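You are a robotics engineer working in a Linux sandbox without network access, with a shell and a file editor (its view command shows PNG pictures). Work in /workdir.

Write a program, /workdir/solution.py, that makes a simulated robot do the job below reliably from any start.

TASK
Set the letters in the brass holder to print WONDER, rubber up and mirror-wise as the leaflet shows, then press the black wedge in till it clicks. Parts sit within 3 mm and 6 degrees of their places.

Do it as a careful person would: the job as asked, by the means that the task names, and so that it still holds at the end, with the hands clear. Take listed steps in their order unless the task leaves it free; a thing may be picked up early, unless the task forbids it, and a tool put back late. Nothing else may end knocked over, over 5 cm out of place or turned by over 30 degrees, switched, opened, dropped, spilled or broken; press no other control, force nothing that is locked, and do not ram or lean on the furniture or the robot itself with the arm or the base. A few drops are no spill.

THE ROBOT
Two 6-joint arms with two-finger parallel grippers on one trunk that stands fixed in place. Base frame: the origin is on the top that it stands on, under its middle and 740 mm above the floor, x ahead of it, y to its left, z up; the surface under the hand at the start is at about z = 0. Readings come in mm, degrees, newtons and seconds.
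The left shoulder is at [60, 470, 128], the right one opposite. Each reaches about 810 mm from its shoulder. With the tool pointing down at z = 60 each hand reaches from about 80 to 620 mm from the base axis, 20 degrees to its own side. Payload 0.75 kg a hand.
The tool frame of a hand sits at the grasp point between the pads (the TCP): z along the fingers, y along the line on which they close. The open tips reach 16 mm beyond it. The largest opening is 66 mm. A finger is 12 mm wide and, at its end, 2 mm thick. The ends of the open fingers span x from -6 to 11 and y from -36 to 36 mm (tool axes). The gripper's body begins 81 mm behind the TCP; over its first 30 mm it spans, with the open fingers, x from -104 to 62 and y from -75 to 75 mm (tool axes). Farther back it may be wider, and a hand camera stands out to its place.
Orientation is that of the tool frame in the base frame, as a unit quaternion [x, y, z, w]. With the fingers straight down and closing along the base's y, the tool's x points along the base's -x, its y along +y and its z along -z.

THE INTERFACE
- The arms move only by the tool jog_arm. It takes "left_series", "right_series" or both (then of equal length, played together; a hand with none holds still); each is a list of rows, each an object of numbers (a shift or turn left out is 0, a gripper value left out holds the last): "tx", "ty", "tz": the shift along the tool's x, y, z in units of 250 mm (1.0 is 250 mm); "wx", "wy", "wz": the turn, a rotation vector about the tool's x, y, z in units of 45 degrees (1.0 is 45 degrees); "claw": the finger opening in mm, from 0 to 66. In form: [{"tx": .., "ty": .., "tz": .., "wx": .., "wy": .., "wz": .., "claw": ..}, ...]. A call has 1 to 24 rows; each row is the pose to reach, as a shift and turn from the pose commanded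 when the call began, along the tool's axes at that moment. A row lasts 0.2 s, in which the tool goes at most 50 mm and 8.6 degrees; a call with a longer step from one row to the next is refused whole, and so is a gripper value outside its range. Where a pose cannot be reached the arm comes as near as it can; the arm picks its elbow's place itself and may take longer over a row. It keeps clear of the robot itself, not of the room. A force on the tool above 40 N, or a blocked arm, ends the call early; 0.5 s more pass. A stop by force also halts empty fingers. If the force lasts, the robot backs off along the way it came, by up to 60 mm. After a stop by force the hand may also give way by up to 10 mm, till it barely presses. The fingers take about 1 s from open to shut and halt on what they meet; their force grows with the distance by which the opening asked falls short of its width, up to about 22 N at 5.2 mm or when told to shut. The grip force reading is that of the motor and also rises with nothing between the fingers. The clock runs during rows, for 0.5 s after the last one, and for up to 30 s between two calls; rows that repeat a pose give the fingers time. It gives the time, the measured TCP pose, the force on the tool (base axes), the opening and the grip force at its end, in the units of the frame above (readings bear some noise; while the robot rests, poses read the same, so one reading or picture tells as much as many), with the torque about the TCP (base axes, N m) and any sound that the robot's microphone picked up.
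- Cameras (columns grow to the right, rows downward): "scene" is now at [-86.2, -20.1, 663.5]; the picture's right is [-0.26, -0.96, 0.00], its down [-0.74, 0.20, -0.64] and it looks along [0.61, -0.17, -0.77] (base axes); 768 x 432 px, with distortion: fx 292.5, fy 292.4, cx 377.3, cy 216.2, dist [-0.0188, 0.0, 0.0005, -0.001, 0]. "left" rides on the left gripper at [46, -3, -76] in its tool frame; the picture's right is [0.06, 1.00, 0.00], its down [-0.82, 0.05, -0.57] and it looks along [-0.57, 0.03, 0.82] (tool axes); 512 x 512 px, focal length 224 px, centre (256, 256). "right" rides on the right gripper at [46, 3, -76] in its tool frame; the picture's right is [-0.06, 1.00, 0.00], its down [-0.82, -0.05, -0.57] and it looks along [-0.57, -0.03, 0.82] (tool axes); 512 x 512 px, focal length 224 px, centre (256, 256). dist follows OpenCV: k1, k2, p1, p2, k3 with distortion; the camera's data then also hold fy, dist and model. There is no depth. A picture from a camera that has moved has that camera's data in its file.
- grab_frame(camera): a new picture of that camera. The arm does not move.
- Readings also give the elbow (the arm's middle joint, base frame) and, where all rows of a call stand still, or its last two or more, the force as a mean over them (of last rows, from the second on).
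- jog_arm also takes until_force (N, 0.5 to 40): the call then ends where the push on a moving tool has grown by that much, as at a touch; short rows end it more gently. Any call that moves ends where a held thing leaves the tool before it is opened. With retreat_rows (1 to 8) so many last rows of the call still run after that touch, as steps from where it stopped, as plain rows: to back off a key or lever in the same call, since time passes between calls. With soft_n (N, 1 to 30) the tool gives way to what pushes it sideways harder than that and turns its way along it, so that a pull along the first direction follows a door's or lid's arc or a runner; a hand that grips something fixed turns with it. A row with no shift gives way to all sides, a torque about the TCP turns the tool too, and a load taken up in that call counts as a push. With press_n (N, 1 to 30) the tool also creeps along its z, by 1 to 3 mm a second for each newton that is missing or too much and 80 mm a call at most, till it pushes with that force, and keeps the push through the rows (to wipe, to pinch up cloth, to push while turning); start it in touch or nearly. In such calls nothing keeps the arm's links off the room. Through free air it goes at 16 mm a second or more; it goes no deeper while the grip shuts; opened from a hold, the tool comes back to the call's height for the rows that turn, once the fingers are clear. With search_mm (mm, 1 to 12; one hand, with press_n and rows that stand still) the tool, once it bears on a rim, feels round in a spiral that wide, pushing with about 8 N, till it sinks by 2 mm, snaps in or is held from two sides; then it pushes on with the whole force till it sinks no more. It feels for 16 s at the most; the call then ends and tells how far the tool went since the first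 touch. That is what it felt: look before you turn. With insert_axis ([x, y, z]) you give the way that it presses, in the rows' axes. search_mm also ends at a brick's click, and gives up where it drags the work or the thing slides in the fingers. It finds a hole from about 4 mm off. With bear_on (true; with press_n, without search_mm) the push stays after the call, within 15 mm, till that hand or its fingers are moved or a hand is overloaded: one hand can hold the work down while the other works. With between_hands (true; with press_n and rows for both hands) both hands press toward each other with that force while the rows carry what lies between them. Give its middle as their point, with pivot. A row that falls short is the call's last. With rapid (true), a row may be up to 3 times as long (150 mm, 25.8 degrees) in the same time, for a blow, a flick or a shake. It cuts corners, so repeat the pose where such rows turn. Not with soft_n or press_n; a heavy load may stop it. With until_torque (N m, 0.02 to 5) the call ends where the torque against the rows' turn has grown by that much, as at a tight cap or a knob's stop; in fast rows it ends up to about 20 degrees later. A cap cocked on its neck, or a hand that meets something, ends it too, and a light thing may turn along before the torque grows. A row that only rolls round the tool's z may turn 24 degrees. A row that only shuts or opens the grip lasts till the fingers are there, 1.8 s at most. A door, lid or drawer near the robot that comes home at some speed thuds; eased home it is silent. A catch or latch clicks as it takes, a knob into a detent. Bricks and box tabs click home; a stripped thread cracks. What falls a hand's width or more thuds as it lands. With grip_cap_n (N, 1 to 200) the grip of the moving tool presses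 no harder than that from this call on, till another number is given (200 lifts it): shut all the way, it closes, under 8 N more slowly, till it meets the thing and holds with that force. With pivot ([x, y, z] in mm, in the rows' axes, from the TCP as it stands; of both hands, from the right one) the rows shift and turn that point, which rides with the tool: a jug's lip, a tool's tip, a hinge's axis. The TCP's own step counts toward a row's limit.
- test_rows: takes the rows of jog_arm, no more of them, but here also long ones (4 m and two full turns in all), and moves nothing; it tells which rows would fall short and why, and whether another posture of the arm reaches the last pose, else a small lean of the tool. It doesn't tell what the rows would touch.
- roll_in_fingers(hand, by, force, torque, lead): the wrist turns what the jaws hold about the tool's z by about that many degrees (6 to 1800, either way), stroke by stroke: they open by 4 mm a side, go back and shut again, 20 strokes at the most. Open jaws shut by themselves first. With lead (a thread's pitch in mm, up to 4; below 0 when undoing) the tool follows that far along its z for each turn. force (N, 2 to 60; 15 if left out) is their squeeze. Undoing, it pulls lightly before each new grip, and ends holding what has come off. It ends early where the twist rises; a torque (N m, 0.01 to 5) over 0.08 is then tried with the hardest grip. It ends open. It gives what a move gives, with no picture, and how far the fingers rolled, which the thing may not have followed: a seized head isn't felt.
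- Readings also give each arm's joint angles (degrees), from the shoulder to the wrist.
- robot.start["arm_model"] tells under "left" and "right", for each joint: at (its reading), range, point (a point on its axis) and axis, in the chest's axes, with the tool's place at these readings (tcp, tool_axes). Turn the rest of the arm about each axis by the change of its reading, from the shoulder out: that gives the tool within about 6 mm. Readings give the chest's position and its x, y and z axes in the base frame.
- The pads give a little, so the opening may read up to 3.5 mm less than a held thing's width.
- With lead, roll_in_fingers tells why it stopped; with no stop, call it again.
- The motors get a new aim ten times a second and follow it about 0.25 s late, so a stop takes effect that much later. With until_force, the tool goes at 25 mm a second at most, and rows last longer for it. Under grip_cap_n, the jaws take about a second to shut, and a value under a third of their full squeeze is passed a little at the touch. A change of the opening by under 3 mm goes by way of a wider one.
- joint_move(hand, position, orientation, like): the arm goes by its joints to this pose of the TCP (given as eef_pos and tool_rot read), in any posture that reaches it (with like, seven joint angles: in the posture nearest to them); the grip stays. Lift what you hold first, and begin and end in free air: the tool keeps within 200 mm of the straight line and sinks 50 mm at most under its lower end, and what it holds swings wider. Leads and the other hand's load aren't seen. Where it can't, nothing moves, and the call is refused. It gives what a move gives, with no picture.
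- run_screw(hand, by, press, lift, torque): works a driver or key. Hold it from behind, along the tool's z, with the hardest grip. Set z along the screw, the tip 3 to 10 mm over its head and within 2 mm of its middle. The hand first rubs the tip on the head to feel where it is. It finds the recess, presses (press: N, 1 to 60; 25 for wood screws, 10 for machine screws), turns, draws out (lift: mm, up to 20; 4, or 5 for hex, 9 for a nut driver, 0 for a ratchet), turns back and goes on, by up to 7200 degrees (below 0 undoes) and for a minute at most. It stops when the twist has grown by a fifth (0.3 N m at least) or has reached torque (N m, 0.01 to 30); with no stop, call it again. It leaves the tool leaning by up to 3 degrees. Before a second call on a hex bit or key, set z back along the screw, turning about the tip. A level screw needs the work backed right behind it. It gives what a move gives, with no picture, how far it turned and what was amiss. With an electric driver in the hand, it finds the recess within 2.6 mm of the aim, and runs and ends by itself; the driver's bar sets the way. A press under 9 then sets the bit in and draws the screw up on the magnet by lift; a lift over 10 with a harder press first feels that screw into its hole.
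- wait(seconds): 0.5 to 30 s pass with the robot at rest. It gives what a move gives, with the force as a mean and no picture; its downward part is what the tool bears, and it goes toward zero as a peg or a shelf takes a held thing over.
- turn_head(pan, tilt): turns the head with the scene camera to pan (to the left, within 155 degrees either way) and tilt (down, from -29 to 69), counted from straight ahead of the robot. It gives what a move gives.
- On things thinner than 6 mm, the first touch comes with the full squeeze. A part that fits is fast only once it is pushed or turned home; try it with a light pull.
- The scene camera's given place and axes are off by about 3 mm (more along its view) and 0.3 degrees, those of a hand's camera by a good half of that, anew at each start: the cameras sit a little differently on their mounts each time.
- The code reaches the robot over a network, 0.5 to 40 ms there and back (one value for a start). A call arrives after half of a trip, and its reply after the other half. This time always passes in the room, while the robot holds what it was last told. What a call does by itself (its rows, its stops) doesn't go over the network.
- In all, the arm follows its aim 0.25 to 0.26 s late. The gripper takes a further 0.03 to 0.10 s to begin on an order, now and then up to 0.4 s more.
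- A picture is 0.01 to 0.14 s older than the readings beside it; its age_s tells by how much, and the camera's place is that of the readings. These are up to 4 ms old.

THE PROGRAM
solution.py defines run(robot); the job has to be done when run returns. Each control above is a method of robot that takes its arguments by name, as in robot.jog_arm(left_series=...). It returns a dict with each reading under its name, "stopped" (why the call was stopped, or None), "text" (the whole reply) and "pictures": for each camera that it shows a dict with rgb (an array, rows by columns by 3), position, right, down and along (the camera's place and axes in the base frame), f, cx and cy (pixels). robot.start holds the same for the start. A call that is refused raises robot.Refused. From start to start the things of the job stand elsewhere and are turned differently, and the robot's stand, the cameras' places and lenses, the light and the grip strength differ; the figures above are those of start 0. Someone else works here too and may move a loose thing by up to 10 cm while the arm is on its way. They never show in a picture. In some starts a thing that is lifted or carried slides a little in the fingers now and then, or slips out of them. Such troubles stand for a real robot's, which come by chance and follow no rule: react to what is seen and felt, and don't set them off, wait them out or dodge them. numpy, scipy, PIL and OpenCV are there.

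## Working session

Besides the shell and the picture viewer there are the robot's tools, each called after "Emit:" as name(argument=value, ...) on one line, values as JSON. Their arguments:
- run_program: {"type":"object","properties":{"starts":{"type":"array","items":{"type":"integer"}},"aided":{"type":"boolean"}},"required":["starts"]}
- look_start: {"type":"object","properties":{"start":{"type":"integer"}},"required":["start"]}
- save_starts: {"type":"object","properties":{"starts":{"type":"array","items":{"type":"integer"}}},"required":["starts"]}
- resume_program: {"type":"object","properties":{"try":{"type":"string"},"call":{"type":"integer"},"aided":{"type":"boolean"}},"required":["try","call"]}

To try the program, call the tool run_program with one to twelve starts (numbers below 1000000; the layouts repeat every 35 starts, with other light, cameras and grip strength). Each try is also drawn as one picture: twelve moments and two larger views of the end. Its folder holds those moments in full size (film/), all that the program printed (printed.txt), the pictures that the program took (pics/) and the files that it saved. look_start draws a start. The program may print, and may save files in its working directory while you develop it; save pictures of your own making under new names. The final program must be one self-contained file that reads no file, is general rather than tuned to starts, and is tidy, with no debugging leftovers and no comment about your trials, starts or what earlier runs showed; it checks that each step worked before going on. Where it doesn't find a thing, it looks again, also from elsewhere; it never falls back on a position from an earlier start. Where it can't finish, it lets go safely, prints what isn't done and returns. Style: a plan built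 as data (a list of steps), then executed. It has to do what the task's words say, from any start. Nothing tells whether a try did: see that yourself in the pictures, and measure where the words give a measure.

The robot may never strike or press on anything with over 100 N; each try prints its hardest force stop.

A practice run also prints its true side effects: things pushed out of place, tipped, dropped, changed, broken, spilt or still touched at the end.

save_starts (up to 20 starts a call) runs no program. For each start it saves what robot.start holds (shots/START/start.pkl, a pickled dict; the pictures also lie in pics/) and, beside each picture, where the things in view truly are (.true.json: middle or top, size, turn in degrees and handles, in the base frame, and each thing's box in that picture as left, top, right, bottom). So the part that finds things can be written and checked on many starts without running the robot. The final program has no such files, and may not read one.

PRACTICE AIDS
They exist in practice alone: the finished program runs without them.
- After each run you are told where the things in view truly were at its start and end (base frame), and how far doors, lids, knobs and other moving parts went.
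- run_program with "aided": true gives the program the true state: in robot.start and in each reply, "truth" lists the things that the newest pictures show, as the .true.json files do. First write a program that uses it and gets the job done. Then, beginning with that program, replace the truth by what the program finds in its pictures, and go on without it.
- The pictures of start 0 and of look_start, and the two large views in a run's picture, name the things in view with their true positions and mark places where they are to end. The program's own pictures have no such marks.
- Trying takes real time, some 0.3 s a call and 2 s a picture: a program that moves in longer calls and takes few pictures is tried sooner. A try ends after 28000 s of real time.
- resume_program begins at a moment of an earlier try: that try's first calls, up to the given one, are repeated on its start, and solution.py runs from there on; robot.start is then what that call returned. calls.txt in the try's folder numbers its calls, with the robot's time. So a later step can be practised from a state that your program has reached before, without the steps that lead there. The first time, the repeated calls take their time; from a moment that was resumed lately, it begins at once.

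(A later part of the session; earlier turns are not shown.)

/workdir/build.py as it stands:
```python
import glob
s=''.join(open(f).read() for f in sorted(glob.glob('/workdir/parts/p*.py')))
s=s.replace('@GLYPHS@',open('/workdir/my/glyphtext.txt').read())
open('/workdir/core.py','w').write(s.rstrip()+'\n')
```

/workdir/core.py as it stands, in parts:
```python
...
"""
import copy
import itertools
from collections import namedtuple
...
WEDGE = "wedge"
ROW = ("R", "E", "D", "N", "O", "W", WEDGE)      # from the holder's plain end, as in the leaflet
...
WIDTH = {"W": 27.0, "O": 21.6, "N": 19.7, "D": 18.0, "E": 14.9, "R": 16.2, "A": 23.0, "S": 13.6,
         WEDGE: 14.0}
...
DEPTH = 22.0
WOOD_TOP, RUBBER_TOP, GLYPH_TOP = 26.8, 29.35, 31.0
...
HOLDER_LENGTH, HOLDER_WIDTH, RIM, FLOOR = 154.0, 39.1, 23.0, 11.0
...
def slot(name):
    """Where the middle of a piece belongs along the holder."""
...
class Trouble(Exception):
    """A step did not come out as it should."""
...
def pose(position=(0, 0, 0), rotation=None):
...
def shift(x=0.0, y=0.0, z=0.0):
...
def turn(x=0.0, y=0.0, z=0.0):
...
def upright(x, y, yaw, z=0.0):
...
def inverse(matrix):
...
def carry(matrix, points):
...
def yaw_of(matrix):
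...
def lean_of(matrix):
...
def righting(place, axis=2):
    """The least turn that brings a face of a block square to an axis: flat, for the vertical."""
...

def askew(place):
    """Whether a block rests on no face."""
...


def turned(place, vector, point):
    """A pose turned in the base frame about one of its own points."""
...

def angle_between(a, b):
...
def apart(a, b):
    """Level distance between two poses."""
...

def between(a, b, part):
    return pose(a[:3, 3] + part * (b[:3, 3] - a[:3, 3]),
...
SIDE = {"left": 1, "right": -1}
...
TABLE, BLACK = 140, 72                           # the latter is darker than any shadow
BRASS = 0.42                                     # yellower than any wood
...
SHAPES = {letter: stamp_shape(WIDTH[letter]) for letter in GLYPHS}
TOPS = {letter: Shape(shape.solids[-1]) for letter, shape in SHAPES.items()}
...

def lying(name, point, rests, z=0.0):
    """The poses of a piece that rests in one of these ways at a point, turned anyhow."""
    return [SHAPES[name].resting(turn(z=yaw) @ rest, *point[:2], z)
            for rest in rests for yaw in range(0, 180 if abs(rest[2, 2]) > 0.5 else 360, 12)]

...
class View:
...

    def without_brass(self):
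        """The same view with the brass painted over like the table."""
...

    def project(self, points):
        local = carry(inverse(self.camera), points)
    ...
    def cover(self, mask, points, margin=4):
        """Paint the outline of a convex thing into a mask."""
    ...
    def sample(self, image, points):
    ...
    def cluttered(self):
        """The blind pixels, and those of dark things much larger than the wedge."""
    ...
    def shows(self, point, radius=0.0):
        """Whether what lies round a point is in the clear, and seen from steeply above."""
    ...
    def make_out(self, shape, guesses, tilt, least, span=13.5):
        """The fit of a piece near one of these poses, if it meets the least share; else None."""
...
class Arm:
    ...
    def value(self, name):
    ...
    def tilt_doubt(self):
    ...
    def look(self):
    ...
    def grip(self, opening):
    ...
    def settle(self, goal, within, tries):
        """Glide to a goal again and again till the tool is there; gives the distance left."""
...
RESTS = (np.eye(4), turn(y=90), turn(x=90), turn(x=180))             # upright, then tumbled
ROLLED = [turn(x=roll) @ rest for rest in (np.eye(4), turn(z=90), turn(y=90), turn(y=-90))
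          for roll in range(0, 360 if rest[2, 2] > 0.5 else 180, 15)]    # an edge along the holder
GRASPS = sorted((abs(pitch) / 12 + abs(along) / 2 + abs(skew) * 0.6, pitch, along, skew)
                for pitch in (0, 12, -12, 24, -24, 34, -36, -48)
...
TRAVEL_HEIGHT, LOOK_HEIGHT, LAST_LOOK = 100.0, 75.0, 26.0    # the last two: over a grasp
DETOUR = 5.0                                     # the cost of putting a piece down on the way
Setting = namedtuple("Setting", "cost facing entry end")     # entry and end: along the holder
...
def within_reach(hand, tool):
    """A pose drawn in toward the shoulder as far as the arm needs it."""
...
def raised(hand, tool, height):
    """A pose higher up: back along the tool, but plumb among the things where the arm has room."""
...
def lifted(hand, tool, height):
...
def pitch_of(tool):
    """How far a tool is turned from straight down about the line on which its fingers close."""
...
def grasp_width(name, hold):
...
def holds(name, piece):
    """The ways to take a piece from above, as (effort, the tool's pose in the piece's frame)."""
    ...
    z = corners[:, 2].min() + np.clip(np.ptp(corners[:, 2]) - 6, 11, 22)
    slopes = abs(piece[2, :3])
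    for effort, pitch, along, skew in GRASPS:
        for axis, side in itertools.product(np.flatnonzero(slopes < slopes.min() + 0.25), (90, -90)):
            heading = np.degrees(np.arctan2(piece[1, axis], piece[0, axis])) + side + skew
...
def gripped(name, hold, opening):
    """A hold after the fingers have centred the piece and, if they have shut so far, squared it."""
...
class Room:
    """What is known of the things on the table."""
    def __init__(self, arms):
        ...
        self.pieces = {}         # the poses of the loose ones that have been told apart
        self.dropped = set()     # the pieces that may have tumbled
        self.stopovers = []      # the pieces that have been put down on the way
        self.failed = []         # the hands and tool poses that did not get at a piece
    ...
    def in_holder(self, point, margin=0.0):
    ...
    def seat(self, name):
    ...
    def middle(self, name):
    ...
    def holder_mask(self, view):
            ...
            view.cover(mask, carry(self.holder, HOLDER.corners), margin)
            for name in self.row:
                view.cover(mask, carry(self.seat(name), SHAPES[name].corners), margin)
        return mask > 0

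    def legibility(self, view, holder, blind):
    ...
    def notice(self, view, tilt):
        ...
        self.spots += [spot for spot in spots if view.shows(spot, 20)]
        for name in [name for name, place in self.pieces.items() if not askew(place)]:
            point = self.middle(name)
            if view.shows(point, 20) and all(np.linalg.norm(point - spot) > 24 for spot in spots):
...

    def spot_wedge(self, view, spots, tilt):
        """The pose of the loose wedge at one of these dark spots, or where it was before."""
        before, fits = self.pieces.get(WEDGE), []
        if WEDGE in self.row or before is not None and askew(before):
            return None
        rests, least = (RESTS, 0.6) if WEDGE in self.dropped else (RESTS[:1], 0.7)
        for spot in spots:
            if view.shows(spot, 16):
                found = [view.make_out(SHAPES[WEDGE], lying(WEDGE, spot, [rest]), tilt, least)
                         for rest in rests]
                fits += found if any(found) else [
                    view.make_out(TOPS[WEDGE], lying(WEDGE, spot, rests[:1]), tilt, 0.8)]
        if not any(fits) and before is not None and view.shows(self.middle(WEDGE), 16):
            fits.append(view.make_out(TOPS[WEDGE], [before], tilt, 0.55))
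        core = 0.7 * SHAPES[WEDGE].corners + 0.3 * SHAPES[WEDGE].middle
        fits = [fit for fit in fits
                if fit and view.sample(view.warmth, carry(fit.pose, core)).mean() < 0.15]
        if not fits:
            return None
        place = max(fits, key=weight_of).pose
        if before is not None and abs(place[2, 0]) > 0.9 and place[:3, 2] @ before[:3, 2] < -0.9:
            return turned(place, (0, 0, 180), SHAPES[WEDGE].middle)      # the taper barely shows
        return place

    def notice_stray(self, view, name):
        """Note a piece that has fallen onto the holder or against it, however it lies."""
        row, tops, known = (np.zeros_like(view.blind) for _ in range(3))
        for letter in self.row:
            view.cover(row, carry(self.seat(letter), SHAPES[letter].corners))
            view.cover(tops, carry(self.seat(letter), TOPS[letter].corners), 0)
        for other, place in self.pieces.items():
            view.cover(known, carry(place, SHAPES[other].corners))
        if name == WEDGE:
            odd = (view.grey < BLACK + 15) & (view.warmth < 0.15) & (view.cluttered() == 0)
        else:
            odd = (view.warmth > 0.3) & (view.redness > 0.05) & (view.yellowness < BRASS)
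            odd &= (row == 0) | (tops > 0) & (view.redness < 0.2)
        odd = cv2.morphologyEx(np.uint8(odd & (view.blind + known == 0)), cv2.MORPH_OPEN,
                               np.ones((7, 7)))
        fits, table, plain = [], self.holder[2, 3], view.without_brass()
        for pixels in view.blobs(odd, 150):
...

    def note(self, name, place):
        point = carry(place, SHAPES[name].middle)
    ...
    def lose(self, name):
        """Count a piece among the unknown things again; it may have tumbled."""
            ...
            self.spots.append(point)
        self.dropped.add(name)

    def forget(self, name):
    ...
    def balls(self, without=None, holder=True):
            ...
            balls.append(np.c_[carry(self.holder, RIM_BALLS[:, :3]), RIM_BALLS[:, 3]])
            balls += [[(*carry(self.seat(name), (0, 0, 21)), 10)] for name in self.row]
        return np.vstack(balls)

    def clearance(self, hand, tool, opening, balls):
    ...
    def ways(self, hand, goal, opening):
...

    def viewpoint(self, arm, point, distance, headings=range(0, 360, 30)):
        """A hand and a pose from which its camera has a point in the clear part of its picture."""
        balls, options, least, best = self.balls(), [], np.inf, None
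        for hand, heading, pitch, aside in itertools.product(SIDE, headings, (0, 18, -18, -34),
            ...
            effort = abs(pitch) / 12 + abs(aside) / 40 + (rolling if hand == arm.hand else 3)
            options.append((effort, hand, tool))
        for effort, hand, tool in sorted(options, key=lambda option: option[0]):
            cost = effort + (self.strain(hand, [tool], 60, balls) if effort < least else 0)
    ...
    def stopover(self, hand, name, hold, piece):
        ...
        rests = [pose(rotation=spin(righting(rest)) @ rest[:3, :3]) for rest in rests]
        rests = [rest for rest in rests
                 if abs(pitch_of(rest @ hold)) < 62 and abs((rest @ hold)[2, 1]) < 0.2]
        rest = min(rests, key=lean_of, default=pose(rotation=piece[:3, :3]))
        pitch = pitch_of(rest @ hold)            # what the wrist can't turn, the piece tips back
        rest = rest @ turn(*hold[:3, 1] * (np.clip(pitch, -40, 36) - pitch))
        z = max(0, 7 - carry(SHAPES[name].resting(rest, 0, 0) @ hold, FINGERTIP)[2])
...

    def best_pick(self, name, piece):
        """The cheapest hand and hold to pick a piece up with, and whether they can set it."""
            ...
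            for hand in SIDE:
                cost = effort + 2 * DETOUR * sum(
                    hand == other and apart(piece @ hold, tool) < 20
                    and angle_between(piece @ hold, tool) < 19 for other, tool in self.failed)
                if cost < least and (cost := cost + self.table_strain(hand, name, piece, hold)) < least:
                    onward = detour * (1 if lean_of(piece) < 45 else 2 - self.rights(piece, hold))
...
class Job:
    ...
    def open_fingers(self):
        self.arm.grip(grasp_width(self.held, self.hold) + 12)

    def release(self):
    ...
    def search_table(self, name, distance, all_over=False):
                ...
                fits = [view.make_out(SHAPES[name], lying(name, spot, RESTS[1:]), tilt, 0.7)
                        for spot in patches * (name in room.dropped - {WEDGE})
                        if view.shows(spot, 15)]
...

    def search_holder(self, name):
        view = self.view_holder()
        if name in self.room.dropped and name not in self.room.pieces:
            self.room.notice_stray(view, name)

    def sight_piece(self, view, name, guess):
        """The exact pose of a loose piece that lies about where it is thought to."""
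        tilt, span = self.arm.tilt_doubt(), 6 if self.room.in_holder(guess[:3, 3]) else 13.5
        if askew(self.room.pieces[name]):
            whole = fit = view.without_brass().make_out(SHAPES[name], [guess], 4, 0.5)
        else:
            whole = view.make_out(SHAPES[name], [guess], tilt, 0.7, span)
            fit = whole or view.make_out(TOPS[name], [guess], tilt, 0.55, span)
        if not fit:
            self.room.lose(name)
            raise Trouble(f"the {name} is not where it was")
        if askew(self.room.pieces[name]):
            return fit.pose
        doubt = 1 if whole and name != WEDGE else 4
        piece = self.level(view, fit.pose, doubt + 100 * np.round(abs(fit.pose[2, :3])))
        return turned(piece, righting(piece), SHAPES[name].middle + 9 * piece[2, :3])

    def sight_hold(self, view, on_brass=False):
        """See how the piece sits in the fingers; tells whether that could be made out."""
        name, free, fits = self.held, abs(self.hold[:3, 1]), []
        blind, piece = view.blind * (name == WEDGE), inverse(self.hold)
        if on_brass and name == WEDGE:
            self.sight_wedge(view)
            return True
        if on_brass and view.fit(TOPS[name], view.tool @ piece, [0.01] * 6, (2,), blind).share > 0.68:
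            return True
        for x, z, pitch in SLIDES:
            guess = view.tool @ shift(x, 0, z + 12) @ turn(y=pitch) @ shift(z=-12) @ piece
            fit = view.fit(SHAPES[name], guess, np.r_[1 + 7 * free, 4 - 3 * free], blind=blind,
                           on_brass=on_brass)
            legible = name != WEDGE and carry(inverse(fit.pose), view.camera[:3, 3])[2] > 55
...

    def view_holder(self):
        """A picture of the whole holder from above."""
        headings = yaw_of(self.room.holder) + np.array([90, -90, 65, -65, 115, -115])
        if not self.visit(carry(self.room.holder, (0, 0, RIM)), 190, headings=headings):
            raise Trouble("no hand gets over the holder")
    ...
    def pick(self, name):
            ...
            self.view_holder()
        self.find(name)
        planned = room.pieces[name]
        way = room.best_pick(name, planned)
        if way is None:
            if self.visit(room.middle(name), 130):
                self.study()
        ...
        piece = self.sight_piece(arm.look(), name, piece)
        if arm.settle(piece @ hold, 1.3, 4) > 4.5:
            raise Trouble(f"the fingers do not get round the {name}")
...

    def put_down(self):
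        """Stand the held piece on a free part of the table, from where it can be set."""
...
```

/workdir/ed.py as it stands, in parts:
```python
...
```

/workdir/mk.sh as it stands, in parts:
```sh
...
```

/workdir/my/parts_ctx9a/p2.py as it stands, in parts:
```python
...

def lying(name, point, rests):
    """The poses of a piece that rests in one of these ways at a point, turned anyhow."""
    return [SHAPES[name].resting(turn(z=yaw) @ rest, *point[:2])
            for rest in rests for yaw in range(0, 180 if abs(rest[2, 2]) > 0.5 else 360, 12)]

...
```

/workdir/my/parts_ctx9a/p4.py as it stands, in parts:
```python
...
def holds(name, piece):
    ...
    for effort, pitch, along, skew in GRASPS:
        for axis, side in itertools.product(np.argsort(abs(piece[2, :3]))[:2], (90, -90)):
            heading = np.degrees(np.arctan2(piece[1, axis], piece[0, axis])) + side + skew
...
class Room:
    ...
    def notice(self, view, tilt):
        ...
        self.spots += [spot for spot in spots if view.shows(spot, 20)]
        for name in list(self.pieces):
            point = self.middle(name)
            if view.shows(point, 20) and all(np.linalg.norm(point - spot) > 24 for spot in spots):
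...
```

View /workdir/my/m1.png

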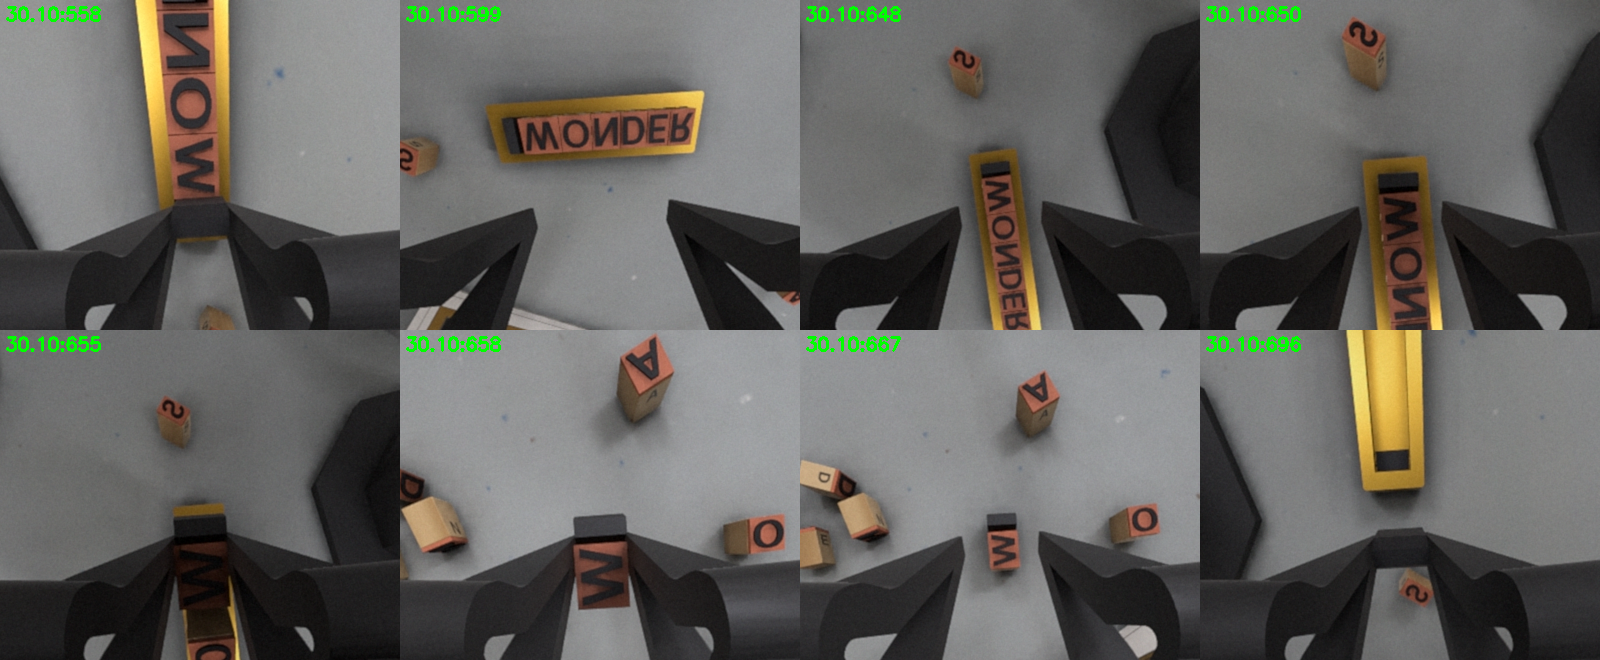

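```bash
cd /workdir && cp -r parts my/parts_ctx10a && cat > /tmp/e.py <<'E'
import sys; sys.path.insert(0,'/workdir')
from ed import *
cut('p1','def askew(place):','def turned(','')
sub('p1','import copy\n','')
cut('p2','    def without_brass(self):','    def project(','')
sub('p2','''def lying(name, point, rests, z=0.0):''','''def lying(name, point, rests):''')
sub('p2','''*point[:2], z)
''','''*point[:2])
''')
cut('p4','ROLLED = [','GRASPS =','''NEAR_HOLDER = np.moveaxis(np.mgrid[-100:101:2, -44:45:2, 8:62:3], 0, -1)
SET_BALLS = np.array(list(itertools.product((-1, 1), (-6, 6), (17, GLYPH_TOP - 5))))
''')
sub('p4','''DETOUR = 5.0 ''','''WIDE = 56.0                                      # the opening that goes round a piece in any pose
DETOUR = 5.0 ''')
sub('p4','''        self.dropped = set()     # the pieces that may have tumbled
''','''        self.touched = set()     # the pieces that may have tumbled
''')
sub('p4','''        for name in [name for name, place in self.pieces.items() if not askew(place)]:
''','''        for name in list(self.pieces):
''')
cut('p4','    def spot_wedge(','    def note(','''    def spot_wedge(self, view, spots, tilt):
        """The pose of the loose wedge where it was before, or at one of these dark spots."""
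        known = WEDGE in self.pieces and view.shows(self.middle(WEDGE), 16)
        rests, least, fits = RESTS[:1], 0.7, []
        if WEDGE in self.touched:
            rests, least = RESTS, 0.6
            fits += [view.make_out(SHAPES[WEDGE], [self.pieces[WEDGE]], tilt, 0.7)] if known else []
        for spot in spots * (WEDGE not in self.row and not any(fits)):
            if view.shows(spot, 16):
                found = [view.make_out(SHAPES[WEDGE], lying(WEDGE, spot, [rest]), tilt, least)
                         for rest in rests]
                fits += found if any(found) else [
                    view.make_out(TOPS[WEDGE], lying(WEDGE, spot, rests[:1]), tilt, 0.8)]
        if known and not any(fits):
            fits.append(view.make_out(TOPS[WEDGE], [self.pieces[WEDGE]], tilt, 0.55))
        core = 0.7 * SHAPES[WEDGE].corners + 0.3 * SHAPES[WEDGE].middle
        fits = [fit for fit in fits
                if fit and view.sample(view.warmth, carry(fit.pose, core)).mean() < 0.15]
        return max(fits, key=weight_of).pose if fits else None

    def traces(self, view, name):
        """For each point near the holder, how much of a stray piece a picture shows there."""
        row, tops, known = np.zeros_like(view.blind), np.zeros_like(view.blind), view.cluttered()
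        for letter in self.row:
            view.cover(row, carry(self.seat(letter), SHAPES[letter].corners))
            view.cover(tops, carry(self.seat(letter), TOPS[letter].corners), 0)
        for other, place in self.pieces.items():
            view.cover(known, carry(place, SHAPES[other].corners))
        scale = view.focal[0] / np.linalg.norm((view.camera - self.holder)[:3, 3])
        stroke = np.ones((1 + 2 * int(3 * scale),) * 2)
        if name == WEDGE:
            black = (view.grey < BLACK + 15) & (view.warmth < 0.15)
            odd = cv2.morphologyEx(np.uint8(black), cv2.MORPH_OPEN, stroke)
        else:
            warm = (view.warmth > 0.3) & (view.redness > 0.05) & (view.yellowness < BRASS)
            wood = cv2.morphologyEx(np.uint8(warm & (view.redness < 0.2)), cv2.MORPH_OPEN, stroke)
            odd = cv2.morphologyEx(np.uint8(warm), cv2.MORPH_CLOSE, stroke)
            odd = odd * np.where(row > tops * wood, 0.3, 1)
        odd = cv2.GaussianBlur(np.float32(odd * (known == 0)), (0, 0), 6 * scale)
        return view.sample(odd, carry(self.holder, NEAR_HOLDER))

''')
sub('p4','''        self.dropped.add(name)
''','''        self.touched.add(name)
''')
sub('p4','''            balls += [[(*carry(self.seat(name), (0, 0, 21)), 10)] for name in self.row]
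''','''            for name in self.row:
                centres = carry(self.seat(name), SET_BALLS * (WIDTH[name] / 2 - 5, 1, 1))
                balls.append(np.c_[centres, np.full(len(centres), 5)])
''')
sub('p4','''    slopes = abs(piece[2, :3])
''','')
sub('p4','np.flatnonzero(slopes < slopes.min() + 0.25)','np.argsort(abs(piece[2, :3]))[:2]')
sub('p4','''        rests = [rest for rest in rests
                 if abs(pitch_of(rest @ hold)) < 62 and abs((rest @ hold)[2, 1]) < 0.2]
        rest = min(rests, key=lean_of, default=pose(rotation=piece[:3, :3]))
''','''        rest = min(rests, key=lambda rest: lean_of(rest) + 1000 * (abs(pitch_of(rest @ hold)) > 64))
''')
sub('p4','np.clip(pitch, -40, 36)','np.clip(pitch, -52, 38)')
sub('p4','''    def viewpoint(self, arm, point, distance, headings=range(0, 360, 30)):
        """A hand and a pose from which its camera has a point in the clear part of its picture."""
''','''    def viewpoint(self, arm, point, distance, headings=range(0, 360, 30), suits=None):
        """A hand and a pose from which its camera has a point in the clear part of its picture.

        suits, if given, tells which directions from the point to the camera will do.
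        """
''')
sub('p4','''            options.append((effort, hand, tool))
''','''            if not suits or suits(direction(point, tool @ self.arms[hand].mount)):
                options.append((effort, hand, tool))
''')
sub('p4','''                cost = effort + 2 * DETOUR * sum(
                    hand == other and apart(piece @ hold, tool) < 20
                    and angle_between(piece @ hold, tool) < 19 for other, tool in self.failed)
''','''                cost = effort + self.bad_luck(hand, piece @ hold)
''')
sub('p4','''    def best_pick(self, name, piece):''','''    def bad_luck(self, hand, tool):
        """What it costs to try a grasp that is much like those that have failed."""
        return 2 * DETOUR * sum(hand == other and apart(tool, failed) < 20
                                and angle_between(tool, failed) < 19 for other, failed in self.failed)

    def best_grab(self, name, point):
        """A hand, a stand-in for the piece's pose and a hold, to close on whatever is at a point."""
        balls, least, best = self.balls(), np.inf, None
        for higher, hand in itertools.product((0, 3, 6, 9), SIDE):
            piece = upright(*point[:2], yaw_of(self.holder), max(point[2], 10) - 21 + higher)
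            for effort, hold in itertools.takewhile(lambda way: way[0] < least, holds(name, piece)):
                tool = piece @ hold
                cost = effort + higher / 2 + self.bad_luck(hand, tool)
                if cost < least and all(self.clearance(hand, tool, opening, balls) > 2
                                        for opening in (14, 35)):
                    above = lifted(hand, tool, LOOK_HEIGHT)
                    cost += self.strain(hand, [tool, lifted(hand, tool, 20), above], WIDE, balls, 0)
                    if cost < least and any(self.ways(hand, above, WIDE)):
                        least, best = cost, (hand, piece, hold)
        return best

    def best_pick(self, name, piece):''')
sub('p1','''def between(a, b, part):''','''def direction(point, place):
    """The unit vector from a point toward a pose."""
    return (place[:3, 3] - point) / np.linalg.norm(place[:3, 3] - point)


def between(a, b, part):''')

# p5
sub('p5','''        self.arm.grip(grasp_width(self.held, self.hold) + 12)
''','''        self.arm.grip(min(self.arm.value("grip_width") + 13, WIDE))
''')
sub('p5','name in room.dropped - {WEDGE}','name in room.touched - {WEDGE}')
cut('p5','    def search_holder(','    def sight_hold(','''    def search_holder(self, name):
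        """Look at the holder from two sides, and take off a piece that has fallen onto it."""
        room, view = self.room, self.view_holder()
        if name in room.touched and name not in room.pieces:
            traces, first = room.traces(view, name), direction(room.holder[:3, 3], view.camera)
            traces *= room.traces(self.view_holder(lambda way: way @ first < 0.9), name)
            if traces.max() > 0.3 and name not in room.pieces:
                self.grab(name, carry(room.holder, NEAR_HOLDER[traces == traces.max()][0]))

    def view_wedge(self):
        """Look at the wedge along its depth, as only this shows which of its ends is tapered."""
        room = self.room
        for _ in range(3):
            depth = room.pieces[WEDGE][:3, 1]
            if not self.visit(room.middle(WEDGE), 135, suits=lambda way: abs(way @ depth) > 0.42):
                return
            room.lose(WEDGE)
            self.study()
            if WEDGE in room.pieces and abs(room.pieces[WEDGE][:3, 1] @ depth) > 0.8:
                return
            self.find(WEDGE)

    def sight_piece(self, view, name, guess):
        """The exact pose of a loose piece that lies about where it is thought to."""
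        tilt, span = self.arm.tilt_doubt(), 6 if self.room.in_holder(guess[:3, 3]) else 13.5
        whole = view.make_out(SHAPES[name], [guess], tilt, 0.7, span)
        fit = whole or view.make_out(TOPS[name], [guess], tilt, 0.55, span)
        if not fit:
            self.room.lose(name)
            raise Trouble(f"the {name} is not where it was")
        doubt = 1 if whole and name != WEDGE else 4
        piece = self.level(view, fit.pose, doubt + 100 * np.round(abs(fit.pose[2, :3])))
        return turned(piece, righting(piece), SHAPES[name].middle + 9 * piece[2, :3])

''')
sub('p5','''    def view_holder(self):''','''    def view_holder(self, suits=None):''')
sub('p5','190, headings=headings):','190, headings=headings, suits=suits):')
sub('p5','''        self.find(name)
        planned = room.pieces[name]
''','''        self.find(name)
        if name == WEDGE and name in room.touched:
            self.view_wedge()
        planned = room.pieces[name]
''')
cut('p5','''        if arm.settle(piece @ hold, 1.3, 4) > 4.5:''','    def put_down(','''        room.touched.add(name)
        if arm.settle(piece @ hold, 1.3, 4) > 4.5:
            raise Trouble(f"the fingers do not get round the {name}")
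        if not self.take(name, piece, width + 5):
            room.lose(name)
            raise Trouble(f"the fingers do not close on the {name}")
        room.forget(name)
        self.direct &= self.sight_hold(arm.look()) and arm.value("grip_width") > DEPTH - 5

    def grab(self, name, point):
        """Try to lift whatever lies at a point near the holder, and leave it on the table."""
        room = self.room
        if not (way := room.best_grab(name, point)):
            return
        hand, piece, hold = way
        self.use(hand)
        room.failed.append((hand, piece @ hold))
        self.travel(self.lookout(lifted(hand, piece @ hold, 55)), WIDE)
        piece = inverse(room.holder) @ piece
        self.sight_holder(self.arm.look())
        piece = room.holder @ piece
        self.arm.settle(lifted(hand, piece @ hold, 45), 2.5, 2)
        if (all(self.arm.settle(raised(hand, piece @ hold, z), 1.3, 3) < 4 for z in (20, 10, 0))
                and self.take(name, piece, HOLDER_WIDTH - 2)):
            self.direct = False
            self.put_down()
            room.lose(name)
        else:
            self.rise(55)

    def take(self, name, piece, widest):
        """Shut the fingers; if what they meet is not too wide for the piece, lift it."""
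        arm, before = self.arm, self.arm.value("grip_width")
        hold = inverse(piece) @ arm.tool()
        arm.grip(0)
        if not EMPTY < arm.value("grip_width") < widest:
            arm.grip(before)
            return False
        self.held, self.hold = name, gripped(name, hold, arm.value("grip_width"))
        self.room.failed.clear()
        self.rise(60)
        self.check_grip()
        return True

''')
E
python3 /tmp/e.py && ./mk.sh && grep -n "dropped" parts/*; cat s3.py; cat s1.py | head -30
```

```text
from s1 import *
ims=[]
for run in sys.argv[1:]:
    for r,n,v,room,name,T in recs(run):
        if T is None: continue
        H=r.truth(n).get('brass letter holder')
        if n!=[q for q in pickle.load(open(f'runs/{r.run}/rec.pkl','rb')) if q[1]=='stray'][0][0]:
            j=Job.__new__(Job); j.room=room; j.arm=r.arms[r.hand]; j.held=None; j.level=lambda v,p,s:p
            try: j.sight_holder(v)
            except Trouble as t: print('no holder'); continue
        t=time.time(); p=room.spot_stray(v,name); t=time.time()-t
        Ht=H and upright(*H['centre'][:2],H['yaw'])
        if p is None: print(run,n,'none',H and carry(inverse(Ht),T['centre'])); continue
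        p=shift(z=room.holder[2,3])@p; rel=inverse(room.holder)@p
        print(run,n,'mid',carry(rel,SHAPES[name].middle),'true',H and carry(inverse(Ht),T['centre']),'lean %.0f true %d'%(lean_of(p),T['tilt']),'low %.1f'%carry(rel,SHAPES[name].corners)[:,2].min(),'t %.1f'%t)
        c=np.int32(v.project(carry(p,SHAPES[name].middle))); x0,y0=np.clip(c-50,0,412)
        ims.append(overlay(v.without_brass(),SHAPES[name],p,box=(x0,y0,x0+100,y0+100),k=3,label=f'{run}:{n}'))
mont(ims,5,'my/m1.png',1)
from off import *
NAMES={c:f'letter {c.lower()} stamp' for c in 'WONDERAS'}; NAMES['wedge']='locking wedge'
def recs(run):
    r=Run(run); rec=pickle.load(open(f'runs/{r.run}/rec.pkl','rb'))
    for n,name,a,k,st in rec:
        if name=='stray':
            n=max(m for m in r.F if m<=n)
            v=r.view(n); v.camera=st['camera']; v.tool=st['tool']; room=Room(r.arms); room.holder=st['holder']; room.row=st['row']; room.slack=st['slack']; room.pieces=st['pieces']
            yield r,n,v,room,a[0],r.truth(n).get(NAMES[a[0]])
if __name__=='__main__':
  ims=[]
  for run in sys.argv[1:]:
    for r,n,v,room,name,T in recs(run):
        c=np.int32(v.project(np.array(T['centre']))); x0,y0=np.clip(c-60,0,392)
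        im=cv2.resize(np.uint8(np.clip(v.rgb[y0:y0+120,x0:x0+120,::-1]*1.3,0,255)),None,fx=2.5,fy=2.5,interpolation=cv2.INTER_CUBIC)
        cv2.putText(im,f'{run} {n} {T["tilt"]}',(5,20),0,0.6,(255,0,0),2); ims.append(im)
    while len(ims)%5: ims.append(im*0)
  mont(ims,5,'my/m1.png',1)
```

```bash
cd /workdir && cat > s4.py <<'E'
from s1 import *
for run in sys.argv[1:]:
    got=[]
    for r,n,v,room,name,T in recs(run):
        H=r.truth(n).get('brass letter holder')
        if got:
            j=Job.__new__(Job); j.room=room; j.arm=r.arms[r.hand]; j.held=None; j.level=lambda v,p,s:p
            try: j.sight_holder(v)
            except Trouble as t: print('no holder'); continue
        t=time.time(); tr=room.traces(v,name); t=time.time()-t
        true=H and T and carry(inverse(upright(*H['centre'][:2],H['yaw'])),T['centre'])
        got.append((n,tr,direction(room.holder[:3,3],v.camera),true,room))
    for a,b in itertools.combinations(got,2):
        if a[2]@b[2]<0.93:
            tr=a[1]*b[1]; p=NEAR_HOLDER[tr==tr.max()][0]
            print(run,name,a[0],b[0],'cos %.2f'%(a[2]@b[2]),'max %.2f'%tr.max(),p,'true',a[3])
E
python3 s4.py $(ls runs | grep ^028 | sed 's/028_start/28./')
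```

```text
no holder
no holder
28.10 N 117 119 cos 0.93 max 0.98 [-42 -44  23] true [-42.7 -47.2  10. ]
no holder
28.11 D 82 84 cos 0.88 max 0.30 [ 60 -44  17] true [ 55.5 -57.3  11. ]
28.11 D 82 86 cos 0.82 max 0.37 [ 60 -44  11] true [ 55.5 -57.3  11. ]
28.11 D 82 89 cos 0.83 max 0.35 [ 44 -36  53] true [ 55.5 -57.3  11. ]
no holder
28.12 E 62 66 cos 0.92 max 0.44 [ 32 -44   8] true [ 35.4 -56.7   8. ]
28.12 E 62 68 cos 0.92 max 0.29 [ 20 -38  59] true [ 35.4 -56.7   8. ]
28.17 R 94 103 cos 0.92 max 0.97 [-22  38   8] true [-18.4  37.3   8. ]
28.20 E 67 69 cos 0.92 max 1.00 [-24  -4  29] true [-23.2  -2.   24. ]
no holder
no holder
28.4 O 162 164 cos 0.81 max 0.12 [-30 -18   8] true [-75.4  86.3  11. ]
28.4 O 162 169 cos 0.86 max 0.11 [-42 -18   8] true [-75.4  86.3  11. ]
no holder
```

```bash
cd /workdir && cat > sab_drop.py <<'E'

def sabotage(R):
    import random
    global ATTEMPTS
    ATTEMPTS=12
    rnd=random.Random(int(R.start['left_eef_pos'][0]*10+R.start['right_eef_pos'][1]*100))
    ins=Job.insert; victims=[n for n in ROW if rnd.random()<0.6 or n==WEDGE]
    def insert(j,setting):
        if j.held not in victims: return ins(j,setting)
        arm,room=j.arm,j.room; name=j.held; victims.remove(name)
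        x=rnd.uniform(max(-60,slot(name)-40),min(60,slot(name)+40)); y=rnd.uniform(-8,8)
        goal=room.holder@shift(x,y,rnd.uniform(50,60))@turn(z=rnd.uniform(-25,25))@setting.facing@j.hold
        j.travel(within_reach(arm.hand,goal)); arm.grip(40); arm.grip(40); arm.grip(0)
        say('DROP',name,'%.0f %.0f'%(x,y)); j.check_grip()
    Job.insert=insert
E
cat >> harness.py <<'E'
def hrel(name):
    h,t=tpose('holder'),R.truth.get(NAMES[name])
    return '' if h is None or t is None else 'TRUE in holder %s tilt %s'%(carry(inverse(h),t['centre']),t['tilt'])
_install=install
def install():
    _install()
    trace(Job,'grab',before=lambda j,n,p:'%s at %s %s'%(n,carry(inverse(j.room.holder),p),hrel(n)))
    trace(Job,'take',after=lambda j,r,n,*a:'%s %s w %.1f'%(n,r,j.arm.value('grip_width')))
    trace(Job,'search_holder',before=lambda j,n:n,after=lambda j,r,n:hrel(n))
    trace(Job,'view_wedge',after=lambda j,r:'lean %.0f %s %s'%(lean_of(j.room.pieces[WEDGE]),desc(j.room.pieces[WEDGE]),R.truth.get(NAMES[WEDGE]) and [R.truth[NAMES[WEDGE]][k] for k in ('centre','tilt','yaw')]))
    tr=Room.traces
    def traces(r,v,name):
        REC.append((R.n,'stray',(name,),{},dict(camera=v.camera,tool=v.tool,holder=r.holder,row=list(r.row),slack=r.slack,pieces=dict(r.pieces),tilt=1)))
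        return tr(r,v,name)
    Room.traces=traces
E
./mk.sh sab_drop.py; cat > dl.sh <<'E'
#!/bin/bash
# dl.sh run.start : short log of drops
d=$(ls -d runs/$(printf %03d ${1%.*})_start${1#*.}); echo "== $d"
grep "DROP\|grab\|search_holder ->\|view_wedge\|!!\|STOP\|pick ->\|take -> .* False\|HEARD\|UNSURE" $d/res.txt | cut -c1-${2:-170}
E
chmod +x dl.sh
```

```text
(no output)
```

Emit:
run_program(starts=[8,14,10,3], aided=true)

```text
start 8: the program ran to its end; ended at 539 s after 307 calls; force stops 0; side effects: none; picture: runs/031_start8/film.png
truly, at the start (base frame, mm): brass letter holder middle [128.0, -22.0, 12.0], turned 67.0 degrees; letter r stamp middle [277.0, -191.0, 16.0], turned 106.0 degrees; letter e stamp middle [429.0, -356.0, 16.0], turned 146.0 degrees; letter d stamp middle [472.0, -131.0, 16.0], turned -135.0 degrees; letter n stamp middle [251.0, -268.0, 16.0], turned -120.0 degrees; letter o stamp middle [413.0, -249.0, 16.0], turned -110.0 degrees; letter w stamp middle [488.0, -286.0, 16.0], turned 16.0 degrees; locking wedge middle [452.0, 29.0, 14.0], turned 165.0 degrees; shrine column middle [423.0, 345.0, 69.0], turned -90.0 degrees; shrine plinth middle [318.0, 495.0, 10.0], turned -90.0 degrees; shrine column middle [423.0, 285.0, 69.0], turned -90.0 degrees; column stand middle [423.0, 315.0, 10.0], turned -90.0 degrees; leaflet middle [627.0, 495.0, 133.0], turned -90.0 degrees; shrine roof middle [298.0, 270.0, 22.0], turned -90.0 degrees; letter s stamp middle [338.0, -460.0, 16.0], turned -90.0 degrees; brass finial middle [413.0, 220.0, 15.0], turned -90.0 degrees
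truly, at the end (base frame, mm): brass letter holder middle [128.0, -23.0, 12.0], turned 67.0 degrees; letter r stamp middle [105.0, -76.0, 27.0], turned 67.0 degrees; letter e stamp middle [111.0, -62.0, 27.0], turned 66.0 degrees; letter d stamp middle [118.0, -46.0, 27.0], turned 67.0 degrees; letter n stamp middle [125.0, -29.0, 27.0], turned -113.0 degrees; letter o stamp middle [60.0, 23.0, 11.0], turned 76.0 degrees; letter w stamp middle [488.0, -286.0, 16.0], turned 16.0 degrees; locking wedge middle [452.0, 29.0, 14.0], turned 165.0 degrees; shrine column middle [423.0, 345.0, 69.0], turned -90.0 degrees; letter s stamp middle [338.0, -460.0, 16.0], turned -90.0 degrees; shrine plinth middle [318.0, 495.0, 10.0], turned -90.0 degrees; shrine column middle [423.0, 285.0, 69.0], turned -90.0 degrees; leaflet middle [627.0, 495.0, 133.0], turned -90.0 degrees; column stand middle [423.0, 315.0, 10.0], turned -90.0 degrees; shrine roof middle [298.0, 270.0, 22.0], turned -90.0 degrees; leaflet middle [626.0, -269.0, 133.0], turned -91.0 degrees
Trying to set the O: the O has left the fingers.
Trying to set the O: the O is not where it was.
Trying to set the O: the O is no longer there.
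Trying to set the O: the O is no longer there.
Trying to set the O: the fingers do not get round the O.
Trying to set the O: the O is not where it was.
Trying to set the O: the O is no longer there.
Trying to set the O: the O is no longer there.
Trying to set the O: the fingers do not get round the O.
Trying to set the O: the fingers do not get round the O.
Trying to set the O: the fingers do not get round the O.
Trying to set the O: the fingers do not get round the O.
Not done: set the O; set the W; press the wedge in till it clicks; take the hands away.
calls 307 clock 538.8 cpu 27

start 14: the program ran to its end; ended at 1074 s after 700 calls; force stops 0; side effects: none; picture: runs/031_start14/film.png
truly, at the start (base frame, mm): brass letter holder middle [252.0, -298.0, 12.0], turned 1.0 degrees; letter r stamp middle [138.0, -238.0, 16.0], turned -11.0 degrees; letter e stamp middle [125.0, -97.0, 16.0], turned 147.0 degrees; letter d stamp middle [122.0, -28.0, 16.0], turned 58.0 degrees; letter n stamp middle [398.0, -336.0, 16.0], turned 109.0 degrees; letter o stamp middle [333.0, -230.0, 16.0], turned -38.0 degrees; letter w stamp middle [332.0, -134.0, 16.0], turned -168.0 degrees; locking wedge middle [261.0, -131.0, 14.0], turned -47.0 degrees; shrine column middle [373.0, 345.0, 69.0], turned -90.0 degrees; leaflet middle [577.0, 495.0, 133.0], turned -90.0 degrees; letter s stamp middle [288.0, -460.0, 16.0], turned -90.0 degrees; shrine column middle [373.0, 285.0, 69.0], turned -90.0 degrees; shrine plinth middle [268.0, 495.0, 10.0], turned -90.0 degrees; column stand middle [373.0, 315.0, 10.0], turned -90.0 degrees; brass finial middle [363.0, 220.0, 15.0], turned -90.0 degrees; shrine roof middle [248.0, 270.0, 22.0], turned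 -90.0 degrees
truly, at the end (base frame, mm): brass letter holder middle [252.0, -298.0, 12.0], turned 1.0 degrees; letter r stamp middle [193.0, -299.0, 27.0], turned 1.0 degrees; letter e stamp middle [209.0, -299.0, 27.0], turned 1.0 degrees; letter d stamp middle [225.0, -298.0, 27.0], turned 1.0 degrees; letter n stamp middle [244.0, -298.0, 27.0], turned 1.0 degrees; letter o stamp middle [264.0, -297.0, 27.0], turned 1.0 degrees; letter w stamp middle [289.0, -297.0, 27.0], turned 1.0 degrees; locking wedge middle [311.0, -296.0, 25.0], turned 1.0 degrees; shrine column middle [373.0, 345.0, 69.0], turned -90.0 degrees; leaflet middle [577.0, 495.0, 133.0], turned -90.0 degrees; letter s stamp middle [288.0, -460.0, 16.0], turned -90.0 degrees; shrine column middle [373.0, 285.0, 69.0], turned -90.0 degrees; shrine plinth middle [268.0, 495.0, 10.0], turned -90.0 degrees; column stand middle [373.0, 315.0, 10.0], turned -90.0 degrees; leaflet middle [573.0, -253.0, 133.0], turned -92.0 degrees; plum paint tub middle [628.0, -545.0, 23.0], turned -105.0 degrees
Trying to set the E: the E has left the fingers.
Trying to set the E: the E is nowhere to be seen.
Trying to set the D: the D has left the fingers.
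Trying to set the D: the D is not where it was.
Trying to set the N: the N has left the fingers.
Trying to set the N: stopped in row 3 (right hand): the held thing left the tool; the commanded pose is now the measured one.
Trying to set the O: the O has left the fingers.
Trying to press the wedge in till it clicks: the wedge has left the fingers.
WONDER is set and the wedge has clicked.
calls 700 clock 1074.3 cpu 51

start 10: the program ran to its end; ended at 1096 s after 795 calls; force stops 0; side effects: none; picture: runs/031_start10/film.png
truly, at the start (base frame, mm): brass letter holder middle [197.0, -296.0, 12.0], turned -56.0 degrees; letter r stamp middle [320.0, -320.0, 16.0], turned -26.0 degrees; letter e stamp middle [327.0, -137.0, 16.0], turned -35.0 degrees; letter d stamp middle [282.0, -9.0, 16.0], turned -163.0 degrees; letter n stamp middle [288.0, -231.0, 16.0], turned 49.0 degrees; letter o stamp middle [190.0, -174.0, 16.0], turned -100.0 degrees; letter w stamp middle [338.0, 80.0, 16.0], turned 175.0 degrees; locking wedge middle [259.0, -119.0, 14.0], turned 59.0 degrees; shrine column middle [373.0, 395.0, 69.0], turned -90.0 degrees; shrine column middle [373.0, 335.0, 69.0], turned -90.0 degrees; letter s stamp middle [288.0, -410.0, 16.0], turned -90.0 degrees; leaflet middle [577.0, 545.0, 133.0], turned -90.0 degrees; column stand middle [373.0, 365.0, 10.0], turned -90.0 degrees; shrine plinth middle [268.0, 545.0, 10.0], turned -90.0 degrees; brass finial middle [363.0, 270.0, 15.0], turned -90.0 degrees; shrine roof middle [248.0, 320.0, 22.0], turned -90.0 degrees
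truly, at the end (base frame, mm): brass letter holder middle [198.0, -295.0, 12.0], turned -57.0 degrees; letter r stamp middle [166.0, -245.0, 27.0], turned -57.0 degrees; letter e stamp middle [175.0, -259.0, 27.0], turned -57.0 degrees; letter d stamp middle [184.0, -272.0, 27.0], turned -57.0 degrees; letter n stamp middle [194.0, -288.0, 27.0], turned 123.0 degrees; letter o stamp middle [205.0, -305.0, 27.0], turned -57.0 degrees; letter w stamp middle [218.0, -326.0, 27.0], turned -57.0 degrees; locking wedge middle [230.0, -344.0, 25.0], turned 124.0 degrees; shrine column middle [373.0, 395.0, 69.0], turned -90.0 degrees; shrine column middle [373.0, 335.0, 69.0], turned -90.0 degrees; leaflet middle [577.0, 545.0, 133.0], turned -90.0 degrees; column stand middle [373.0, 365.0, 10.0], turned -90.0 degrees; letter s stamp middle [288.0, -410.0, 16.0], turned -90.0 degrees; shrine plinth middle [268.0, 545.0, 10.0], turned -90.0 degrees; brass finial middle [363.0, 270.0, 15.0], turned -90.0 degrees; shrine roof middle [248.0, 320.0, 22.0], turned -90.0 degrees
Trying to set the E: the E has left the fingers.
Trying to set the E: the E is nowhere to be seen.
Trying to set the O: the O has left the fingers.
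Trying to set the W: the W has left the fingers.
Trying to set the W: the W is no longer there.
Trying to set the W: the W is no longer there.
Trying to set the W: the W is no longer there.
Trying to press the wedge in till it clicks: the wedge has left the fingers.
WONDER is set and the wedge has clicked.
calls 795 clock 1095.6 cpu 57

start 3: the program ran to its end; ended at 860 s after 574 calls; force stops 0; side effects: none; picture: runs/031_start3/film.png
truly, at the start (base frame, mm): brass letter holder middle [265.0, -253.0, 12.0], turned -111.0 degrees; letter r stamp middle [373.0, -453.0, 16.0], turned 107.0 degrees; letter e stamp middle [408.0, -151.0, 16.0], turned -3.0 degrees; letter d stamp middle [385.0, -69.0, 16.0], turned 125.0 degrees; letter n stamp middle [463.0, -214.0, 16.0], turned -39.0 degrees; letter o stamp middle [301.0, -129.0, 16.0], turned -125.0 degrees; letter w stamp middle [431.0, -65.0, 16.0], turned 173.0 degrees; locking wedge middle [363.0, -238.0, 14.0], turned 48.0 degrees; shrine column middle [423.0, 395.0, 69.0], turned -90.0 degrees; shrine column middle [423.0, 335.0, 69.0], turned -90.0 degrees; shrine plinth middle [318.0, 545.0, 10.0], turned -90.0 degrees; column stand middle [423.0, 365.0, 10.0], turned -90.0 degrees; leaflet middle [626.0, 545.0, 133.0], turned -90.0 degrees; shrine roof middle [298.0, 320.0, 22.0], turned -90.0 degrees; brass finial middle [413.0, 270.0, 15.0], turned -90.0 degrees; letter s stamp middle [338.0, -410.0, 16.0], turned -90.0 degrees
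truly, at the end (base frame, mm): brass letter holder middle [207.0, -175.0, 12.0], turned -114.0 degrees; letter r stamp middle [230.0, -121.0, 27.0], turned -114.0 degrees; letter e stamp middle [224.0, -135.0, 27.0], turned -114.0 degrees; letter d stamp middle [217.0, -151.0, 27.0], turned -114.0 degrees; letter n stamp middle [210.0, -168.0, 27.0], turned -114.0 degrees; letter o stamp middle [201.0, -186.0, 27.0], turned -114.0 degrees; letter w stamp middle [192.0, -209.0, 27.0], turned -114.0 degrees; locking wedge middle [182.0, -229.0, 25.0], turned -114.0 degrees; shrine column middle [423.0, 395.0, 69.0], turned -90.0 degrees; shrine column middle [423.0, 335.0, 69.0], turned -90.0 degrees; shrine plinth middle [318.0, 545.0, 10.0], turned -90.0 degrees; column stand middle [423.0, 365.0, 10.0], turned -90.0 degrees; letter s stamp middle [338.0, -410.0, 16.0], turned -90.0 degrees; leaflet middle [626.0, 545.0, 133.0], turned -90.0 degrees; shrine roof middle [298.0, 320.0, 22.0], turned -90.0 degrees; brass finial middle [413.0, 270.0, 15.0], turned -90.0 degrees
Trying to set the R: stopped in row 8 (right hand): the held thing left the tool; the commanded pose is now the measured one.
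Trying to set the R: the R has left the fingers.
Trying to set the E: the E has left the fingers.
Trying to set the N: the N has left the fingers.
Trying to set the O: the O has left the fingers.
Trying to press the wedge in till it clicks: the wedge has left the fingers.
WONDER is set and the wedge has clicked.
calls 574 clock 860.2 cpu 38
```

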